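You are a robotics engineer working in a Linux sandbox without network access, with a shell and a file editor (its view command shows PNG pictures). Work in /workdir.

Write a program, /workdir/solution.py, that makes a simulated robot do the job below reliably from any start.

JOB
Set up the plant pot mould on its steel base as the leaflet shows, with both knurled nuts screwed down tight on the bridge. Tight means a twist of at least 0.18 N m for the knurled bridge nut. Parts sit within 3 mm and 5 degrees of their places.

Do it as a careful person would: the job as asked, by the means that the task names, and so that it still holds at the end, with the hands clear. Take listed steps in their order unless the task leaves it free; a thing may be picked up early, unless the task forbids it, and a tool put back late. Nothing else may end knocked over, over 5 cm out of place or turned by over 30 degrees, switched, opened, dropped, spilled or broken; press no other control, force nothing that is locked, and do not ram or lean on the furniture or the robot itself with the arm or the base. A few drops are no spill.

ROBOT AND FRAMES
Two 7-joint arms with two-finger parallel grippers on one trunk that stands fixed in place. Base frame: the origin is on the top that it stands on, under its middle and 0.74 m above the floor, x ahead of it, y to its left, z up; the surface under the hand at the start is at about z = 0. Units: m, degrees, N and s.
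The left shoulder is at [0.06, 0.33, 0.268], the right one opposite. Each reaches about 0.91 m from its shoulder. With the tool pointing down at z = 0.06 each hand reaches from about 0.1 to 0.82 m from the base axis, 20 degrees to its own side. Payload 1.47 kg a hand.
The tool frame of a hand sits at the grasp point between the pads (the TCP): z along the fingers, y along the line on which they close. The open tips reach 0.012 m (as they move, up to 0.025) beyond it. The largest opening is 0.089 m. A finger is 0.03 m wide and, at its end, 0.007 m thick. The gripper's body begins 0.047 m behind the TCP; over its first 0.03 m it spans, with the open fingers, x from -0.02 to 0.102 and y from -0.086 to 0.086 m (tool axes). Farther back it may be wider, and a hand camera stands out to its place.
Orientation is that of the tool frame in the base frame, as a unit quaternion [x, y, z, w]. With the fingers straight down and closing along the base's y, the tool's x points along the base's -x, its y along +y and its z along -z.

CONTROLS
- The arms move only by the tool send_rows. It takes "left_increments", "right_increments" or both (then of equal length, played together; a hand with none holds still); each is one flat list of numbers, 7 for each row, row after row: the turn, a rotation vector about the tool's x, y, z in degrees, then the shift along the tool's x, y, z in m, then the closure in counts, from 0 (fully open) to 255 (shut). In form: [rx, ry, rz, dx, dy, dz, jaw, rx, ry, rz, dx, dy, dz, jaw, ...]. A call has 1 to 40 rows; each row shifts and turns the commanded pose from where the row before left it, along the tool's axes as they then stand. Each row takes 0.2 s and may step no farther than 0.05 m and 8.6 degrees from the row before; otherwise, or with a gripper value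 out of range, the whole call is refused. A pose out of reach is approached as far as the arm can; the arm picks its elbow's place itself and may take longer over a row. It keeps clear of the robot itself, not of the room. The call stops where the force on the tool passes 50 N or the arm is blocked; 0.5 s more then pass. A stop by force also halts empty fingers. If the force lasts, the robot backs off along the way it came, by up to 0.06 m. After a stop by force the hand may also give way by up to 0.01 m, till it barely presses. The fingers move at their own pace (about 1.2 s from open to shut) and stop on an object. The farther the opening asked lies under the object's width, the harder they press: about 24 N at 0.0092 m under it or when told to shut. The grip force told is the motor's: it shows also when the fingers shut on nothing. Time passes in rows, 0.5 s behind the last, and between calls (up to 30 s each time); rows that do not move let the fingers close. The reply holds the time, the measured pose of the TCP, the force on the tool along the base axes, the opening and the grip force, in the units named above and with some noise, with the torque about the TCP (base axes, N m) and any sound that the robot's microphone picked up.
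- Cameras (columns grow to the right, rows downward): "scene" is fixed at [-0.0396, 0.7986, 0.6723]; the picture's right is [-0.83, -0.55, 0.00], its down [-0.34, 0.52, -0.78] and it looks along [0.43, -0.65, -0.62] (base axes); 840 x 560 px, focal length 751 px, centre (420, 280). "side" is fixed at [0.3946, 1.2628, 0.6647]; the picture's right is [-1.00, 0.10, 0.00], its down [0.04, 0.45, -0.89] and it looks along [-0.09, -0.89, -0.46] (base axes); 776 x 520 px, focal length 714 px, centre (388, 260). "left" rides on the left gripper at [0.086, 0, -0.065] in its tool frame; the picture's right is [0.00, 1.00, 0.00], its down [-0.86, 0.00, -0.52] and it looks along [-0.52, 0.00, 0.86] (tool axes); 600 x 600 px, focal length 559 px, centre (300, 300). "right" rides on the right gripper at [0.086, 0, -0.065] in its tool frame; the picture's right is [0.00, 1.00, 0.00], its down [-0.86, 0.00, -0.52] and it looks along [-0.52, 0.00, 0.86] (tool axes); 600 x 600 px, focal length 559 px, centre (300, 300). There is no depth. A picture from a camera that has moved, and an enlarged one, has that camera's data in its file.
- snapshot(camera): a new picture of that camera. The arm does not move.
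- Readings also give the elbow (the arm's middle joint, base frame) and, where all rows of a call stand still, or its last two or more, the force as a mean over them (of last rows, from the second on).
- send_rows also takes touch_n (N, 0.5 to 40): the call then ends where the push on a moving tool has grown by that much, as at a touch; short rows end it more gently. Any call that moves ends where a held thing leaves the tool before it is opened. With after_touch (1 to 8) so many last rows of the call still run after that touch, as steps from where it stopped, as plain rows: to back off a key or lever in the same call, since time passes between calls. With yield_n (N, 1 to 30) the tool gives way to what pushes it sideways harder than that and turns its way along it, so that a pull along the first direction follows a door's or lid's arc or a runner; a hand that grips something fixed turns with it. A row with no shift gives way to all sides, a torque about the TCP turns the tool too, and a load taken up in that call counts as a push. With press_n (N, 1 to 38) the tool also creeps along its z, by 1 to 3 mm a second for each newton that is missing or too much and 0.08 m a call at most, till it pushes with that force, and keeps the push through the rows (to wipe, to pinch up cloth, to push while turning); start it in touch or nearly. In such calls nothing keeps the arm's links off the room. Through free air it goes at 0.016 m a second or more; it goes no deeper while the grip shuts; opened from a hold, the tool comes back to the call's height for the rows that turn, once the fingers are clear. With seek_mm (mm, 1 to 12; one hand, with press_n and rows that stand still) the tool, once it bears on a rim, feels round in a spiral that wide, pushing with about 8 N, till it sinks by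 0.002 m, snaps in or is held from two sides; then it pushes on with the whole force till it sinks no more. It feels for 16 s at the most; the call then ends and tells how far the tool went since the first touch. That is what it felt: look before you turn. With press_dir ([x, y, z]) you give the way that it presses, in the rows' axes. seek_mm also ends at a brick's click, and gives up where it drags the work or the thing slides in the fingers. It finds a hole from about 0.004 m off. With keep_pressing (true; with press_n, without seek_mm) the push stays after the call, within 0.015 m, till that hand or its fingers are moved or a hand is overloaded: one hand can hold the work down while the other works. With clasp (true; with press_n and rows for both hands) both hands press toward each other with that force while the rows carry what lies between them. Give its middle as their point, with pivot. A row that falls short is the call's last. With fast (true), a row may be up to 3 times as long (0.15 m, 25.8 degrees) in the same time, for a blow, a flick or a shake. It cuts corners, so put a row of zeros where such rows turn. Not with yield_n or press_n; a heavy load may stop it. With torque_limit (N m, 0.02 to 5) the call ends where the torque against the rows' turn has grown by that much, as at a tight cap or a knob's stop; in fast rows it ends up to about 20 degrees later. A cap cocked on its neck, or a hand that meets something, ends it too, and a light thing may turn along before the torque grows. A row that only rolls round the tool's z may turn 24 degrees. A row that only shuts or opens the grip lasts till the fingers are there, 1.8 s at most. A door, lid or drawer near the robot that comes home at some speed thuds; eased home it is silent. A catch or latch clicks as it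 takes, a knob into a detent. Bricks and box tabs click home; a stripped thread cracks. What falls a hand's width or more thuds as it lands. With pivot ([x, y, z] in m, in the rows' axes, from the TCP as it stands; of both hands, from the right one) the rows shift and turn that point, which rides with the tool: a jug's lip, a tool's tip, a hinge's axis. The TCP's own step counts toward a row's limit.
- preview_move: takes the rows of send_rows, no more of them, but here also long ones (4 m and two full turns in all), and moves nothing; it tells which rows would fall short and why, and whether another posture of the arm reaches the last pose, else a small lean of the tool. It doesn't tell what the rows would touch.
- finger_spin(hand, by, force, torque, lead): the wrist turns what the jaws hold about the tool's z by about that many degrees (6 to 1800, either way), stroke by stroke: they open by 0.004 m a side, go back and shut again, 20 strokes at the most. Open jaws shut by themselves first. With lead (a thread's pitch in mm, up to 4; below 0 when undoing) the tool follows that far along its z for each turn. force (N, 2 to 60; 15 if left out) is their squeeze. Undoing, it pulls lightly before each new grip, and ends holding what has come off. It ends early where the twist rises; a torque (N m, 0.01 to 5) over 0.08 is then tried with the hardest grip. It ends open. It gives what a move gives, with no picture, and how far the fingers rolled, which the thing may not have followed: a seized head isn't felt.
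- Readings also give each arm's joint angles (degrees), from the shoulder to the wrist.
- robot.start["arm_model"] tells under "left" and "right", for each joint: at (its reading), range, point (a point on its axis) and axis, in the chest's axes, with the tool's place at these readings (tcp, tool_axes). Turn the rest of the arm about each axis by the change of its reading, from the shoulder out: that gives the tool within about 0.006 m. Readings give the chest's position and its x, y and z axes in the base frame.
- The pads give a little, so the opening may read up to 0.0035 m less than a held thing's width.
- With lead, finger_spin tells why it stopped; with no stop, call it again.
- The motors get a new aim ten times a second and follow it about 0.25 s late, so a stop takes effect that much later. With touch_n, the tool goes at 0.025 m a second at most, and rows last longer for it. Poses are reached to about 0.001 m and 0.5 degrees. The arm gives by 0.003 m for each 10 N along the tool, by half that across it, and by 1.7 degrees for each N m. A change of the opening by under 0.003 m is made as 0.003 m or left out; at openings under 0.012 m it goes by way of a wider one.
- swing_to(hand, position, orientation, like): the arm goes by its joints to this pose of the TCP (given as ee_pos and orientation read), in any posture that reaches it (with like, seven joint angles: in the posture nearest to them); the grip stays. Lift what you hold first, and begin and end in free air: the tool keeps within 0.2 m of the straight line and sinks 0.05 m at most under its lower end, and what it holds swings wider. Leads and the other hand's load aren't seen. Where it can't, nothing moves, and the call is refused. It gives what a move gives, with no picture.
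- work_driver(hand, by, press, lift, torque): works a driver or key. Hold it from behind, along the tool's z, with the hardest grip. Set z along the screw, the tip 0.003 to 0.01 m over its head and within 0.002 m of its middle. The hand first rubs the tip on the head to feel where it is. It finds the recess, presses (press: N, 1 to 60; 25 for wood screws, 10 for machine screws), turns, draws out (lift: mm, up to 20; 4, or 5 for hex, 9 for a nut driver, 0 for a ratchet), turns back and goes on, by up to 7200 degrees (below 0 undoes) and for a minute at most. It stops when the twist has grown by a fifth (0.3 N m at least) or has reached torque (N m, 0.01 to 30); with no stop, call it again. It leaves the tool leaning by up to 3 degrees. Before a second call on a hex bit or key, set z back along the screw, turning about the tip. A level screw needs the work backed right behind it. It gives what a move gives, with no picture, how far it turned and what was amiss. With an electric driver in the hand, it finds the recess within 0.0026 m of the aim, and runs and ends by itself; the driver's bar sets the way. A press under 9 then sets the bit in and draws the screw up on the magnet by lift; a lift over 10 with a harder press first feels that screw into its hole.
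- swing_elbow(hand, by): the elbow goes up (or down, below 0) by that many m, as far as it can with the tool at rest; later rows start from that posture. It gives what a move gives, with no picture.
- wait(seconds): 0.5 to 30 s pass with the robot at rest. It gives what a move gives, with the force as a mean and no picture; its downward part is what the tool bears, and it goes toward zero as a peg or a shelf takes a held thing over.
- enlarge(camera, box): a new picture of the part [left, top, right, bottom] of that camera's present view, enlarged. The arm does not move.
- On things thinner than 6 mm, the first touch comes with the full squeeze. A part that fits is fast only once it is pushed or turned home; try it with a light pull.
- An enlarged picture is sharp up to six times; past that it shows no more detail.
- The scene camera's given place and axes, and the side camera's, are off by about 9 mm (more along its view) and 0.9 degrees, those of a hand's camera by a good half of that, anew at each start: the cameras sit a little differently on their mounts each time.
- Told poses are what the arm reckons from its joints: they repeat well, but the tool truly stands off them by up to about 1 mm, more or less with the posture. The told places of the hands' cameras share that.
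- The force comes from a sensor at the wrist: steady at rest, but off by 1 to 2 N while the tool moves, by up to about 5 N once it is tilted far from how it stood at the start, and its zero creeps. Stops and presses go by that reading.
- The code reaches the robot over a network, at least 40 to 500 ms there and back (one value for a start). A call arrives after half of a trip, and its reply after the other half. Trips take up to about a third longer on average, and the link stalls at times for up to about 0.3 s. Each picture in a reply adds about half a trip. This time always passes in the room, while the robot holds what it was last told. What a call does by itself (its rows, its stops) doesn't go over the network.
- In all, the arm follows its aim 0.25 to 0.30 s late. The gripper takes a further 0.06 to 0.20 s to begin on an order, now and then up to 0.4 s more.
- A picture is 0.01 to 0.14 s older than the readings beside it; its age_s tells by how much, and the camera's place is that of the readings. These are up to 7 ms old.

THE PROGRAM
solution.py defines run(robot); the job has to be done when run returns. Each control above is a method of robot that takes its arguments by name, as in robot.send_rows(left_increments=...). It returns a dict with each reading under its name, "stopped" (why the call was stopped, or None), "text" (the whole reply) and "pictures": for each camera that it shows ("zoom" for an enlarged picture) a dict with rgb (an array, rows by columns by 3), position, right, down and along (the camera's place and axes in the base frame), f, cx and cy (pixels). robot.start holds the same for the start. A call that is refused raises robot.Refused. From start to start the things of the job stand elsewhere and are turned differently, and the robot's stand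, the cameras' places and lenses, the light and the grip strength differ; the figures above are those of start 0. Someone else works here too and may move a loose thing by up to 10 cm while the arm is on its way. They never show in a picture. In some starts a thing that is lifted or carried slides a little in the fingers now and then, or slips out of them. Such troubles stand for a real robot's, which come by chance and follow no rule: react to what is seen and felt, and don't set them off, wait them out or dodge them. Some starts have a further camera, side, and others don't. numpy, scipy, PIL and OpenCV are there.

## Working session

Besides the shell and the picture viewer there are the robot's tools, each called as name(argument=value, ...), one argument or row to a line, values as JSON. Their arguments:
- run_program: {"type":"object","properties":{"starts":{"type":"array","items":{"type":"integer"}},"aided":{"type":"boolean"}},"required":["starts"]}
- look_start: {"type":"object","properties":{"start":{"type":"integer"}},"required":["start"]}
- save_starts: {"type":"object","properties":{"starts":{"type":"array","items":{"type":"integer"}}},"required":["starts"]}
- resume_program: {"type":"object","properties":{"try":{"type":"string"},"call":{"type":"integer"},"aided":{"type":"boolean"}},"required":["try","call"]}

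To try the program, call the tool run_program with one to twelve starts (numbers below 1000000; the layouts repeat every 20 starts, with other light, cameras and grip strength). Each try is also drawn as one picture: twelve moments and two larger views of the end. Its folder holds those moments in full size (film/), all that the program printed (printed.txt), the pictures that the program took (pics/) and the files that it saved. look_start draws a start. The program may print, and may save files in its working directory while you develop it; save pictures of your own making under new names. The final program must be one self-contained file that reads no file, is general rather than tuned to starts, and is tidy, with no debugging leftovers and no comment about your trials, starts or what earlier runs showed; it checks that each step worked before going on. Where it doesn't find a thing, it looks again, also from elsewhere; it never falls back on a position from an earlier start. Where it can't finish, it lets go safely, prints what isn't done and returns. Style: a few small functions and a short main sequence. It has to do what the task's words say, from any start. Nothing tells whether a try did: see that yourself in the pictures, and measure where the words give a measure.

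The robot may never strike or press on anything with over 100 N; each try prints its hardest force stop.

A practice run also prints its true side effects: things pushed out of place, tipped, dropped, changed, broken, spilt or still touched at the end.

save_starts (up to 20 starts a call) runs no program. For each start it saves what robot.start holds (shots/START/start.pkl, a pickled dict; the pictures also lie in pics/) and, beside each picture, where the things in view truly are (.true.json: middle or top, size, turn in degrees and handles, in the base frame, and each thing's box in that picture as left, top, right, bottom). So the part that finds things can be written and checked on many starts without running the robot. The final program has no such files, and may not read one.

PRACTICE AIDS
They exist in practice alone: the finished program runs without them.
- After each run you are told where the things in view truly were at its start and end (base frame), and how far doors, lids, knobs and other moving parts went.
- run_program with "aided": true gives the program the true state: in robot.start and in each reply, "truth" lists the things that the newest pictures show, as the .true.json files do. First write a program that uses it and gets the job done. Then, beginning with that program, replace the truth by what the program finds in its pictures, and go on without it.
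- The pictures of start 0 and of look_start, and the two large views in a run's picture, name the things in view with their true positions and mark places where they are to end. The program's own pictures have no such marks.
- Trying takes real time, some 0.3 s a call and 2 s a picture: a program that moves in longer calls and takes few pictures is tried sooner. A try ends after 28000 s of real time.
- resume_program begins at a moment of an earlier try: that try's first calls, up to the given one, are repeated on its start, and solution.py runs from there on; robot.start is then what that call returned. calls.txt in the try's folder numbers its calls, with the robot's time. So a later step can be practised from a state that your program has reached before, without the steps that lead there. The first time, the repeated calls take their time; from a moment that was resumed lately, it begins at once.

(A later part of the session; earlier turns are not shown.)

View /workdir/runs/015_start9/film.png

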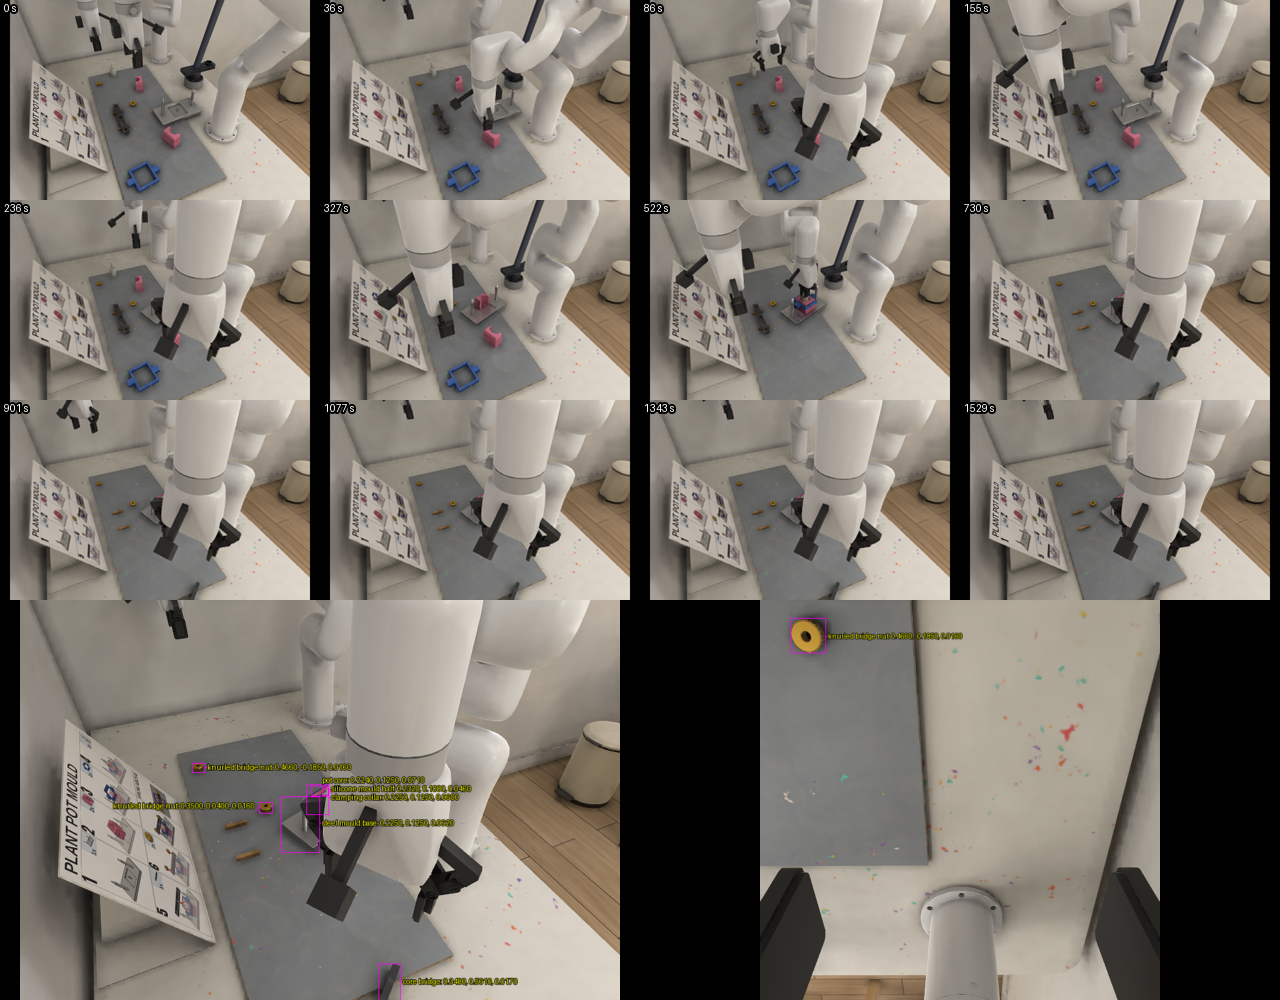

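```bash
cd /workdir && cat build.sh && wc -l src/* && cat src/a_geometry.py
```

```text
#!/bin/bash
cd /workdir
cat src/a_geometry.py src/b_vision.py src/c_arm.py src/d_task.py > solution.py
if [ "$1" != final ]; then cat src/z_dev.py >> solution.py; fi
if [ -n "$2" ]; then cat "$2" >> solution.py; fi
python3 -m py_compile solution.py && wc -l solution.py
  253 src/a_geometry.py
  222 src/b_vision.py
  140 src/c_arm.py
  383 src/d_task.py
   83 src/z_dev.py
 1081 total
"""Set up the plant pot mould: halves, collar, core and bridge onto the base, then both nuts tight.

Each part is found by fitting its known outline to the hand cameras' pictures. Poses are 4 x 4
matrices in metres; the outlines of the parts are written in millimetres.
"""
import functools
import itertools

import cv2
import numpy as np
from numpy.linalg import inv, norm
from scipy.linalg import eigh
from scipy.spatial import ConvexHull
from scipy.spatial.transform import Rotation

MM = 0.001


class Trouble(Exception):
    """A step did not work out."""


# ---------------------------------------------------------------- poses

def pose(place=(0, 0, 0), turn=(0, 0, 0)):
    T = np.eye(4)
    T[:3, :3] = cv2.Rodrigues(np.radians(np.array(turn, float)))[0]
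    T[:3, 3] = place
    return T


def spin(degrees):
    return pose(turn=(0, 0, degrees))


def rise(height):
    return pose((0, 0, height))


def apply(T, points):
    return np.asarray(points) @ T[:3, :3].T + T[:3, 3]


def turn_of(T):
    return Rotation.from_matrix(T[:3, :3]).as_rotvec(degrees=True)


def tilt_of(T):
    return np.degrees(np.arccos(np.clip(T[2, 2], -1, 1)))


def at_height(T, z):
    return rise(z - T[2, 3]) @ T


def upright(T):
    return pose(T[:3, 3]) @ spin(np.degrees(np.arctan2(T[1, 0] - T[0, 1], T[0, 0] + T[1, 1])))


def distance(A, B):
    return norm(A[:3, 3] - B[:3, 3])


DOWN = pose(turn=(0, 180, 0))


# ---------------------------------------------------------------- shapes

def rect(x0, x1, y0, y1, z):
    return [(x0, y0, z), (x1, y0, z), (x1, y1, z), (x0, y1, z)]


def circle(x, z, r, n=16):
    a = np.arange(n) * 2 * np.pi / n
    return np.c_[x + r * np.cos(a), r * np.sin(a), np.full(n, z)]


class Shape:
    """Convex solids, which hide and obstruct, and the edges that show in a picture."""

    def __init__(self):
        self.solids, self.cones = [], []
        self.corners, self.points, self.tangents = np.zeros((3, 0, 3))

    def solid(self, *outlines):
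        corners = np.vstack(outlines) * MM
        self.solids.append(np.unique(ConvexHull(corners).equations.round(6), axis=0))
        self.corners = np.r_[self.corners, corners]
        return self

    def box(self, x0, x1, y0, y1, z0, z1):
        return self.solid(rect(x0, x1, y0, y1, z0), rect(x0, x1, y0, y1, z1))

    def cone(self, x, z0, r0, z1, r1):
        self.cones.append(np.array([x, z0, r0, z1, r1]) * MM)
        return self.solid(circle(x, z0, r0), circle(x, z1, r1))

    def line(self, corners, closed=True, spacing=4):
        corners = np.array(corners, float)
        for a, b in list(zip(corners, np.roll(corners, -1, 0)))[:None if closed else -1]:
            n = max(2, round(norm(b - a) / spacing))
            self._add(a + np.outer((np.arange(n) + 1) / (n + 1), b - a), np.tile((b - a) / norm(b - a), (n, 1)))

    def ring(self, x, z, r, n=12):
        self._add(circle(x, z, r, n), np.roll(circle(0, 0, 1, n), -n // 4, 0))

    def _add(self, points, tangents):
        self.points, self.tangents = np.r_[self.points, points * MM], np.r_[self.tangents, tangents]

    def edges(self, eye):
        """The edge points that can be seen from eye, with the round parts' flanks, and their directions."""
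        points, tangents = [self.points], [self.tangents]
        for x, z0, r0, z1, r1 in self.cones:
            away = eye[:2] - (x, 0)
            spread = np.arccos(np.clip((r0 + (r1 - r0) * (eye[2] - z0) / (z1 - z0)) / norm(away), -1, 1))
            steps = np.linspace(0.15, 0.85, max(2, round((z1 - z0) / 0.003)))[:, None]
            for a in np.arctan2(away[1], away[0]) + np.array([spread, -spread]) if spread > 0.3 else ():
                low, high = (np.array([x + r * np.cos(a), r * np.sin(a), z]) for r, z in ((r0, z0), (r1, z1)))
                points.append(low + steps * (high - low))
                tangents.append(np.tile((high - low) / norm(high - low), (len(steps), 1)))
        points, tangents = np.vstack(points), np.vstack(tangents)
        seen = ~self.hides(points, eye, -0.3 * MM)
        return points[seen], tangents[seen]

    def hides(self, points, eye, margin):
        """Which of the points lie behind a solid."""
        hidden = np.zeros(len(points), bool)
        for planes in self.solids:
            rate = (eye - points) @ planes[:, :3].T + 1e-12
            t = (margin - points @ planes[:, :3].T - planes[:, 3]) / rate
            hidden |= np.where(rate < 0, t, 0).max(1).clip(0) < np.where(rate > 0, t, 1).min(1).clip(None, 1)
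        return hidden

    def gaps(self, points):
        """How far at least each point is from the solids; below zero inside."""
        return np.min([(points @ planes[:, :3].T + planes[:, 3]).max(1) for planes in self.solids], axis=0)

    def cover(self, other, T):
        """Take on the solids of another shape, which stands at T in this one's frame."""
        self.solids += [planes @ inv(T) for planes in other.solids]
        self.corners = np.r_[self.corners, apply(T, other.corners)]

    def filling(self, spacing):
        """A grid of points inside the solids."""
        low, high = self.corners.min(0), self.corners.max(0)
        axes = [np.linspace(a + MM, b - MM, max(3, round((b - a) / spacing) + 1)) for a, b in zip(low, high)]
        grid = np.array(list(itertools.product(*axes)))
        return grid[self.gaps(grid) < 0]


def base_shape():
    s = Shape().box(-100, 100, -52, 52, 0, 10).cone(0, 10, 5, 20, 5).cone(0, 20.5, 3, 29, 3)
    s.line(rect(-100, 100, -52, 52, 13.9), spacing=6)
    s.line(rect(-100, 100, -52, 52, 0.3), spacing=10)
    s.line(rect(-34.6, 34.6, -38.6, 38.6, 14), spacing=6)
    s.line(rect(-32.6, 32.6, -36.6, 36.6, 12), spacing=8)
    for k in (1, -1):
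        s.solid(rect(k * 34.6, k * 100, -52, 52, 14), rect(k * 32.6, k * 100, -52, 52, 12),
                rect(k * 32.6, k * 100, -52, 52, 0))
        s.solid(rect(-100, 100, k * 38.6, k * 52, 14), rect(-100, 100, k * 36.6, k * 52, 12),
                rect(-100, 100, k * 36.6, k * 52, 0))
        s.cone(k * 75, 14, 7, 87.3, 7).cone(k * 75, 88, 4, 106.5, 4)
        s.ring(k * 75, 14, 7)
        s.ring(k * 75, 87.3, 7)
        s.ring(k * 75, 108, 3)
    return s


def half_shape():
    def outline(x, y, z):
        return [(x, 0, z), (x, y, z), (-x, y, z), (-x, 0, z)]
    s = Shape().box(-32, 32, 23, 36, 0, 32).solid(rect(-29, 29, 23, 33, 32), rect(-29, 29, 23, 33, 54),
                                                  rect(-27, 27, 23, 31, 56))
    s.box(-32, 32, 0, 36, 0, 11)
    s.line([(6, 0, 0)] + outline(32, 36, 0) + [(-6, 0, 0)], closed=False)
    s.line(outline(32, 36, 32), closed=False)
    s.line(outline(29, 33, 54), closed=False)
    s.line([(x, y, 56) for x, y in ((-27, 0), (-22.7, 0), (-16, 16), (0, 22.7), (16, 16), (22.7, 0), (27, 0))], closed=False)
    for k in (1, -1):
        s.box(k * 22.7, k * 32, 0, 36, 0, 32)
        s.solid(rect(k * 22.7, k * 29, 0, 33, 32), rect(k * 22.7, k * 29, 0, 33, 54), rect(k * 22.7, k * 27, 0, 31, 56))
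        for y in (0, 1):
            s.line([(k * 32, 36 * y, 0), (k * 32, 36 * y, 32)], closed=False)
            s.line([(k * 29, 33 * y, 32), (k * 29, 33 * y, 54)], closed=False)
    return s


def collar_shape():
    s = Shape()
    for x, y, z in ((37, 41, 0.3), (37, 41, 15.7), (29.4, 33.4, 1.5), (29.4, 33.4, 14.5), (30.8, 34.8, 16)):
        s.line(rect(-x, x, -y, y, z))
    for k in (1, -1):
        s.solid(rect(k * 29.4, k * 37, -41, 41, 1.5), rect(k * 29.4, k * 37, -41, 41, 14.5),
                rect(k * 30.8, k * 37, -41, 41, 0), rect(k * 30.8, k * 37, -41, 41, 16))
        s.solid(rect(-37, 37, k * 33.4, k * 41, 1.5), rect(-37, 37, k * 33.4, k * 41, 14.5),
                rect(-37, 37, k * 34.8, k * 41, 0), rect(-37, 37, k * 34.8, k * 41, 16))
        s.box(k * 37, k * 58, -10, 10, 1, 15)
        for z in (1, 15):
            s.line([(k * 37, 10, z), (k * 58, 10, z), (k * 58, -10, z), (k * 37, -10, z)], closed=False)
    return s


def core_shape():
    s = Shape().cone(0, 0, 14, 45, 18).cone(0, 45, 8, 65, 8).cone(0, 66, 4, 80.7, 4)
    for z, r, n in ((0, 14, 24), (45, 18, 32), (45, 8, 12), (65, 8, 16), (80.7, 4, 8), (82, 2.7, 8)):
        s.ring(0, z, r, n)
    return s


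def bridge_shape():
    s = Shape().box(-92, 92, -12, 12, 0, 11.3)
    for z in (0.5, 11.3):
        s.line(rect(-92, 92, -12, 12, z), spacing=5)
    for x in (-75, 0, 75):
        s.ring(x, 12, 6.6)
    return s


def nut_shape():
    s = Shape().cone(0, 2.6, 14, 12.4, 14).solid(circle(0, 0, 10), circle(0, 14, 12.8))
    for z, r, n in ((2.6, 14, 32), (12.4, 14, 32), (14, 12.8, 16), (13.3, 4.2, 16)):
        s.ring(0, z, r, n)
    return s


def board_shape():
    """The board's top, with the bridge's two rests and the room that the leaflet behind it may take."""
    s = Shape().box(65, 115, 45, 55, 0, 10).box(65, 115, -55, -45, 0, 10)
    s.solid(rect(180, 210, -300, 400, -9), rect(375, 405, -300, 400, 260))
    s.line(rect(-170, 170, -400, 400, 0), spacing=15)
    return s


def tip_reach(gap):
    """How far the fingertips stand beyond the TCP at this opening."""
    return np.sqrt(0.055 ** 2 - (gap / 2 - 0.0095) ** 2) - 0.0305


def fingers_shape(gap):
    s, g, tip = Shape(), gap / MM / 2, tip_reach(gap) / MM
    for k in (1, -1):
        s.box(-15, 15, k * g, k * (g + 7), tip - 41, tip).box(-8, 8, k * g, k * (g + 14), tip - 41, tip - 8)
        s.box(-14, 14, k * g, k * (g + 17), tip - 60, tip - 35)
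        s.solid(rect(-7, 7, k * g, k * (g + 17), tip - 38), rect(-7, 7, k * g, k * (g + 52), tip - 66),
                rect(-7, 7, k * g, k * (g + 45), tip - 90))
    return s


@functools.cache
def hand_shape(gap):
    """The fingers, the gripper's body and its camera."""
    s = fingers_shape(gap).box(-24, 24, -54, 54, -80, -47).box(-56, 32, -54, 54, -200, -80)
    return s.box(30, 110, -13, 13, -110, -62)
```

```bash
cd /workdir && cat src/b_vision.py src/c_arm.py
```

```text
# ---------------------------------------------------------------- seeing

def axes_of(picture):
    return Rotation.from_matrix(np.c_[picture["right"], picture["down"], picture["along"]]).as_matrix()


class View:
    """One picture by a hand's camera."""

    def __init__(self, picture, arm):
        self.arm, self.tool, self.fingers = arm, arm.pose, fingers_shape(arm.gap)
        self.frame = pose(arm.pose[:3, 3])      # the camera's told axes, at the TCP
        self.frame[:3, :3] = axes_of(picture)
        self.focus, self.centre = picture["f"], np.array([picture["cx"], picture["cy"]]) - 0.5
        smooth = cv2.GaussianBlur(picture["rgb"].astype(np.float32), (0, 0), 1.0)
        self.colours = smooth / np.median(smooth[:400], axis=(0, 1))
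        self.image = self.colours @ np.float32([[0.3, 0.4, 0.3], [1.5, -1.5, 0], [0, -1.5, 1.5]]).T    # shade and hue
        self.maps = {}

    @property
    def camera(self):
        return self.frame @ self.arm.mount

    def pixels(self, points):
        seen = apply(inv(self.camera), points)
        return seen[..., :2] / seen[..., 2:].clip(0.01) * self.focus + self.centre

    def scale(self, T):
        """Pixels to the metre at T."""
        return self.focus / distance(self.camera, T)

    def shows(self, points):
        """Which of the points lie in the picture and not behind the fingers."""
        to_tool = inv(self.tool)
        behind = self.fingers.hides(apply(to_tool, points), apply(to_tool, self.camera[:3, 3]), MM)
        return (abs(self.pixels(points) - self.centre) < self.centre - 6).all(1) & ~behind

    def outline(self, shape, T, others=None):
        """Edge points of a shape at T and the edges' normals in the picture; given the other things, only those seen."""
        eye = self.camera[:3, 3]
        points, tangents = shape.edges(apply(inv(T), eye))
        points, tangents = apply(T, points), tangents @ T[:3, :3].T
        if others is not None:
            seen = self.shows(points)
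            for other in others:
                seen &= ~other.shape.hides(apply(inv(other.pose), points), apply(inv(other.pose), eye), -0.3 * MM)
            points, tangents = points[seen], tangents[seen]
        along = self.pixels(points + tangents * MM) - self.pixels(points)
        return points, along[:, ::-1] * (1, -1) / (norm(along, axis=1, keepdims=True) + 1e-9)

    def ridges(self, spread):
        """For eight directions, how surely an edge across that direction lies within spread pixels."""
        if spread not in self.maps:
            dx, dy = (cv2.Sobel(self.image, -1, *order, scale=1 / 8) for order in ((1, 0), (0, 1)))
            slopes = np.array([norm(dx * np.cos(a) + dy * np.sin(a), axis=2) for a in np.arange(8) * np.pi / 8])
            soft = np.array([cv2.blur(slope, (9, 9)) for slope in slopes])
            strength = (slopes - np.maximum(2 * np.roll(slopes, 4, 0), soft) - 0.002).clip(0)
            disc = cv2.getStructuringElement(cv2.MORPH_ELLIPSE, (2 * spread + 1,) * 2)
            self.maps[spread] = np.array([cv2.blur(cv2.dilate(s / (s + 0.006), disc), (spread + 1 | 1,) * 2)
                                          for s in strength.astype(np.float32)])
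        return self.maps[spread]

    def tint(self, colour):
        """How well each pixel suits a colour."""
        if colour not in self.maps:
            r, g, b = np.moveaxis(np.log((self.colours + 0.2) / 1.2), 2, 0)
            grey = 0.22 - np.maximum(abs(r - g), abs(b - g))
            suits = {"pink": np.minimum(r - g - 0.2, b - g + 0.08), "blue": b - r - 0.25,
                     "brass": np.minimum(r - b - 0.3, g - b - 0.15), "dark": np.minimum(grey, -0.15 - g),
                     "white": np.minimum(grey, g + 0.05), "any": np.ones_like(g)}[colour]
            self.maps[colour] = (0.5 + suits / 0.1).clip(0, 1)
        return self.maps[colour]

    def near(self, colour, points):
        """Which of the points have the colour around them in the picture."""
        size = round(0.07 * self.scale(pose(points.mean(0))))
        around = cv2.blur(self.tint(colour).astype(np.float32), (size, size))
        return cv2.remap(around, self.pixels(points)[None].astype(np.float32), None, cv2.INTER_NEAREST)[0] > 0.05

    def rate(self, thing, T, shifts, spread, others=None):
        """How well the thing, at T moved by each of the shifts, explains the picture: from 0 to 1."""
        def mean_of(maps, layers, points, unseen):
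            u, v = np.moveaxis(self.pixels(points + shifts[:, None]).round().astype(int), 2, 0)
            inside = (np.minimum(u, v) >= 0) & (u < maps.shape[2]) & (v < maps.shape[1])
            return np.where(inside, maps[layers, v * inside, u * inside], unseen).sum(1) / (len(points) + 1)
        points, normals = self.outline(thing.shape, T, others)
        some = slice(None, None, len(points) // 90 + 1)
        layers = np.round(np.arctan2(normals[some, 1], normals[some, 0]) * 8 / np.pi).astype(int) % 8
        rating = mean_of(self.ridges(max(1, round(spread * self.scale(T)))), layers, points[some], 0.2)
        if others is None:
            rating *= mean_of(self.tint(thing.colour)[None], 0, apply(T, thing.body), 0.5)
        return rating

    def colour_share(self, thing, T, others):
        """How much of what should be seen of a thing at T has its colour."""
        points, eye = apply(T, thing.body), self.camera[:3, 3]
        seen = self.shows(points)
        for other in others:
            seen &= ~other.shape.hides(apply(inv(other.pose), points), apply(inv(other.pose), eye), 0)
        u, v = self.pixels(points[seen]).astype(int).T
        return min(1, (self.tint(thing.colour)[v, u].sum() + 1) / (0.6 * len(u) + 1))

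    def offsets(self, points, normals, reach):
        """How many pixels along its normal the likeliest edge lies from each point, and how strong it is."""
        steps = np.arange(-reach - 4.5, reach + 4.6, 0.5)
        across = self.pixels(points)[:, None] + steps[:, None] * normals[:, None]
        along = normals[:, None, ::-1] * (1, -1)
        profile = np.mean([cv2.remap(self.image, (across + k * along).astype(np.float32), None, cv2.INTER_CUBIC,
                                     borderMode=cv2.BORDER_REPLICATE) for k in (-3, -1.5, 0, 1.5, 3)], axis=0)
        slope = norm(profile[:, 2:] - profile[:, :-2], axis=2)
        a, b, c, steps = slope[:, 6:-8], slope[:, 7:-7], slope[:, 8:-6], steps[8:-8]
        sharp = ((b > a) & (b >= c)) * (b - np.minimum(slope[:, :-14], slope[:, 14:])).clip(0)
        best = np.arange(len(points)), (sharp / (sharp + 0.05) * np.exp(-(steps / reach) ** 2)).argmax(1)
        a, b, c, sharp = a[best], b[best], c[best], sharp[best]
        return steps[best[1]] + 0.25 * (a - c) / np.minimum(a - 2 * b + c, -1e-9) * (sharp > 0), sharp

    def matches(self, shape, T, reach, others):
        """Seen edge points of a shape at T, each with its offset in pixels, its weight and d offset / d point."""
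        points, normals = self.outline(shape, T, others)
        if not len(points):
            return points, np.zeros(0), np.zeros(0), points
        reach = max(2.0, reach * self.scale(T))
        offsets, strength = self.offsets(points, normals, reach)
        weights = strength ** 2 / (strength ** 2 + 0.02 ** 2) / (1 + (3 * offsets / reach) ** 2) ** 2
        rates = np.transpose([((self.pixels(points + 1e-5 * e) - self.pixels(points)) * normals).sum(1) / 1e-5
                              for e in np.eye(3)])
        return points, offsets, weights, rates


def twist_rates(frame, points, rates):
    """How the points' offsets change as they shift (m) and turn (degrees) with a frame, in its own axes."""
    return np.c_[rates @ frame[:3, :3], np.radians(np.cross(points - frame[:3, 3], rates)) @ frame[:3, :3]]


def twist_of(T):
    return np.r_[T[:3, 3], turn_of(T)]


def fit(views, shape, expected, leeway, others=(), reach=2 * MM, pivot=np.eye(4)):
    """Refine a pose till the shape's edges lie on those of the views.

    leeway is how far it may well lie from the expected pose: three shifts (mm) and three turns of the pivot.
    Also gives the share of the edges that agree, in the direction in which the fewest do.
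    """
    frame, stiffness = expected @ pivot, 1 / np.square(np.multiply(leeway, (MM, MM, MM, 1, 1, 1)))
    for reach in np.geomspace(reach, MM, 10):
        H, g = np.diag(stiffness), -stiffness * twist_of(inv(expected @ pivot) @ frame)
        agreeing, seen = np.eye(2), 2 * np.eye(2)
        for view in views:
            points, offsets, weights, rates = view.matches(shape, frame @ inv(pivot), reach, others)
            across = rates[:, :2] / norm(rates[:, :2], axis=1, keepdims=True).clip(1e-9)
            agreeing, seen = agreeing + across.T * (weights > 0.2) @ across, seen + across.T @ across
            J = twist_rates(frame, points, rates)
            weights = weights / (2 + 0.3 * norm(rates * MM, axis=1) ** 2)      # neighbours share their errors
            H, g = H + J.T * weights @ J, g + J.T * weights @ offsets
        step = np.linalg.solve(H, g)
        frame = frame @ pose(step[:3], step[3:])
    return frame @ inv(pivot), eigh(agreeing, seen)[0][0]


def grid(reach, step, axes=np.eye(3)[:2]):
    """Shifts along two axes, up to reach either way."""
    ticks = [np.arange(-r, r + step / 2, step) for r in np.broadcast_to(reach, 2)]
    return np.array(list(itertools.product(*ticks))) @ axes


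def best_of(views, thing, poses, shifts, step, others=None, favour=1):
    """The best rating of these poses under these shifts, and its pose."""
    ratings = np.array([sum(view.rate(thing, T, shifts, step / 2, others) for view in views) for T in poses]) * favour
    turn, shift = np.unravel_index(ratings.argmax(), ratings.shape)
    return ratings.max(), pose(shifts[shift]) @ poses[turn]


def scan(view, thing, middle, reach, step=5 * MM):
    """Where an upright thing may stand within reach of a point: (rating, pose), the best first."""
    patches = np.ceil(np.broadcast_to(reach, 2) / 0.05).astype(int)
    shifts, found = grid(reach / patches, step), []
    for patch in np.ndindex(*patches):
        T = pose((*middle + reach * ((2 * np.array(patch) + 1) / patches - 1), thing.levels[0]))
        places = apply(T, shifts + (0, 0, thing.body[:, 2].mean()))
        likely = shifts[view.shows(places) & view.near(thing.colour, places)]
        if len(likely):
            found.append(best_of([view], thing, [T @ spin(yaw) for yaw in thing.yaws], likely, step))
    return sorted(found, key=lambda f: -f[0])


def sharpen(view, thing, T, others):
    """The best pose close to T, in steps of a millimetre, at one of the heights at which the thing may rest."""
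    turns = np.linspace(-0.75, 0.75, 7) * thing.yaws.step if len(thing.yaws) > 1 else [0]
    ray = apply(T, thing.body.mean(0)) - view.camera[:3, 3]
    options = []
    for level in thing.levels:
        if abs(level - T[2, 3]) < 0.022:
            poses = [pose(ray / ray[2] * (level - T[2, 3])) @ upright(T) @ spin(a) for a in turns]
            rating, best = best_of([view], thing, poses, grid(6 * MM, MM), MM, others)
            options.append((rating * (1 if level == thing.levels[0] else 0.93), best))
    return max(options, key=lambda option: option[0], default=(0, T))[1]


def settle(view, thing, T, others):
    """How well the thing suits the view near T, and its pose there."""
    resting = at_height(upright(T), min(thing.levels, key=lambda level: abs(level - T[2, 3])))
    still = fit([view], thing.shape, resting, [0.5, 0.5, 0.5, 0.1, 0.1, 0.3], others)
    moved = fit([view], thing.shape, sharpen(view, thing, T, others), [3, 3, 0.7, 0.7, 0.7, 3], others)
    T, share = still if still[1] > moved[1] - 0.05 else moved
    return share * view.colour_share(thing, T, others), T


def in_hand(view, part, grasp, others):
    """How a held part lies in the fingers, in which it may have slid or swung: the tool's pose in its frame."""
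    swings = [view.tool @ pose((0, 0, 0.015), (0, a, 0)) @ rise(-0.015) @ inv(grasp) for a in range(-24, 25, 3)]
    slides = grid(0.012, MM, view.tool[:3, [0, 2]].T)
    favour = 1 - 0.004 * abs(np.arange(-24, 25, 3))[:, None] - 5 * norm(slides, axis=1)
    slid = best_of([view], part, swings, slides, MM, others, favour)[1]
    still = fit([view], part.shape, view.tool @ inv(grasp), [0.7, 0.5, 0.4, 0.3, 0.5, 0.3], others, pivot=grasp)
    moved = fit([view], part.shape, slid, [2, 0.5, 2, 0.3, 3, 0.3], others, pivot=grasp)
    T, share = still if still[1] > moved[1] - 0.05 else moved
    if share < 0.3:
        raise Trouble(f"the {part.name} can't be made out in the fingers")
    return inv(T) @ view.tool


# ---------------------------------------------------------------- arms

WIDEST = 0.0888         # opening of the fingers
ELBOW_ROOM = 0.135      # how far the right elbow may stand out beside its shoulder, toward the wall
TRAVEL = 0.27           # height of the TCP between places


class Arm:
    def __init__(self, robot, side):
        self.robot, self.side, self.model = robot, side, robot.start["arm_model"][side]
        self.chest = np.array(robot.start["chest position"])
        self.shoulder = self.chest + self.model["point"][0]
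        self.load, self.grasp = None, None      # the part held, and the tool's pose in its frame
        self.closure, self.calibrated = 0, False
        self.read(robot.start)
        self.aim = self.pose
        picture = robot.start["pictures"][side]
        self.mount = pose((picture["position"] - self.pose[:3, 3]) @ axes_of(picture))      # the camera's, in a view's frame

    def read(self, reply):
        self.pose = pose(reply[self.side + "_ee_pos"])
        self.pose[:3, :3] = Rotation.from_quat(reply[self.side + "_orientation"]).as_matrix()
        self.gap = reply[self.side + "_finger_gap"]
        self.joints = np.array(reply[self.side + "_joint angles"])
        if self.load and self.gap < self.load.width - 4 * MM:
            lost, self.load, self.aim = self.load, None, self.pose
            self.release()
            raise Trouble(f"the {lost.name} isn't in the fingers")
        return reply

    def forward(self, joints):
        """The tool's pose, and a point and the axis of each joint, at these joint angles."""
        T, points, axes = pose(self.chest), [], []
        for point, axis, angle in zip(self.model["point"], np.array(self.model["axis"]), joints - self.model["at"]):
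            points.append(apply(T, point))
            axes.append(T[:3, :3] @ axis)
            T = T @ pose(point, axis * angle) @ pose(np.negative(point))
        tool = pose(self.model["tcp"])
        tool[:3, :3] = np.transpose(self.model["tool_axes"])
        return T @ tool, np.array(points), np.array(axes)

    def radius(self, T):
        return norm(T[:2, 3] - self.shoulder[:2])

    def posture(self, T):
        """Joint angles for the tool pose T with the elbow up and tucked in; None where there are none."""
        x, y = T[:2, 3] - self.shoulder[:2]
        bearing = np.degrees(np.arctan2(y, x)) * np.sign(self.model["axis"][0][2])
        for swivel in (0, 15, 30, 45, 60):
            joints = np.array([bearing - swivel, 0, swivel, 110, 0, 70, 0.0])
            now, _, axes = self.forward(joints)
            joints[6] = turn_of(T @ inv(now)) @ axes[6]
            for _ in range(25):
                now, points, axes = self.forward(joints)
                miss = np.r_[T[:3, 3] - now[:3, 3], 0.3 * np.radians(turn_of(T @ inv(now)))]
                if norm(miss) < 0.3 * MM:
                    break
                J = np.c_[np.cross(axes, now[:3, 3] - points), 0.3 * axes].T * (1, 1, 0, 1, 1, 1, 1)
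                step = np.linalg.solve(J.T @ J + 1e-4 * np.eye(7), J.T @ miss)
                joints += np.degrees(step * min(1, 0.4 / abs(step).max()))
            joints[6] = (joints[6] + 180) % 360 - 180
            if norm(miss) >= 0.3 * MM or not 28 < joints[3] < 179.5 or abs(joints[6]) > 172:
                return None
            housing = points[3][1] - 0.113 * abs(axes[3][1]) - 0.045 * norm(axes[3][[0, 2]])
            if self.side == "left" or self.shoulder[1] - housing < ELBOW_ROOM:
                return joints
        return None

    def swing(self, T):
        joints = self.posture(T)
        if joints is None:
            raise Trouble(f"the {self.side} arm can't reach {T[:3, 3].round(3)}")
        try:
            reply = self.read(self.robot.swing_to(hand=self.side, position=T[:3, 3].tolist(), like=joints.tolist(),
                                                  orientation=Rotation.from_matrix(T[:3, :3]).as_quat().tolist()))
        except self.robot.Refused as why:
            raise Trouble(f"the {self.side} arm can't swing to {T[:3, 3].round(3)}: {why}") from None
        self.aim = self.pose if reply["stopped"] else T
        if reply["stopped"]:
            raise Trouble(reply["stopped"])

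    def send(self, rows, **options):
        return self.read(self.robot.send_rows(**{self.side + "_increments": [float(v) for v in rows]}, **options))

    def move(self, T, step=0.03, **options):
        """Go straight to T; returns why the move was stopped, or None."""
        change = inv(self.aim) @ T
        shift, turn = change[:3, 3], turn_of(change)
        n = int(np.clip(np.ceil(max(norm(shift) / step, norm(turn) / 8)), 1, 40))
        rows = [v for i in range(n) for v in (*turn / n, *apply(pose(turn=-turn * i / n), shift / n), self.closure)]
        stopped = self.send(rows, **options)["stopped"]
        if stopped and "row's line" in stopped:
            part = (inv(self.aim) @ self.pose)[:3, 3] @ shift / max(shift @ shift, 1e-12)
            self.aim = self.aim @ pose(shift * part, turn * part)
        else:
            self.aim = self.pose if stopped or "press_n" in options or distance(self.pose, T) > 4 * MM else T
        return stopped

    def set_gap(self, gap):
        self.closure = round(255 * np.clip(1 - gap / WIDEST, 0, 1))
        self.send([0] * 6 + [self.closure])

    def take(self, part, grasp):
        self.load, self.grasp = part, grasp
        self.set_gap(0)
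        if self.gap > part.width + 4 * MM:
            self.release()
            raise Trouble(f"the fingers sit askew on the {part.name}")

    def release(self):
        """Let go and rise clear of what was held."""
        if self.load:
            self.load.pose, self.load = self.pose @ inv(self.grasp), None
        if self.closure == 255:
            self.set_gap(self.gap + 14 * MM)
        self.move(rise(0.04) @ self.aim, step=0.008)

    def look(self):
        self.read(self.robot.wait(seconds=0.5))
        return View(self.robot.snapshot(camera=self.side)["pictures"][self.side], self)

    def over(self, radius, bearing, height):
        """The tool's pose at a radius and bearing from the shoulder, with the camera on the far side."""
        return pose((*self.shoulder[:2], 0)) @ spin(bearing) @ pose((radius, 0, height)) @ spin(180) @ DOWN

    def facing(self, T, nearest=0.0):
        """The same for the place of T, or as near to it as that radius allows."""
        x, y = T[:2, 3] - self.shoulder[:2]
        return self.over(max(np.hypot(x, y), nearest), np.degrees(np.arctan2(y, x)), T[2, 3])

    def lift(self):
        """Go straight up to where nothing is in the way."""
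        if self.aim[2, 3] < TRAVEL - 0.02:
            self.move(at_height(self.aim, TRAVEL), step=0.02)

    def lower(self, T, step=0.02, touch=8):
        """Go to T by feel; returns by how much a touch kept the tool short of it."""
        return distance(self.pose, T) if self.move(T, step, touch_n=touch) else 0
```

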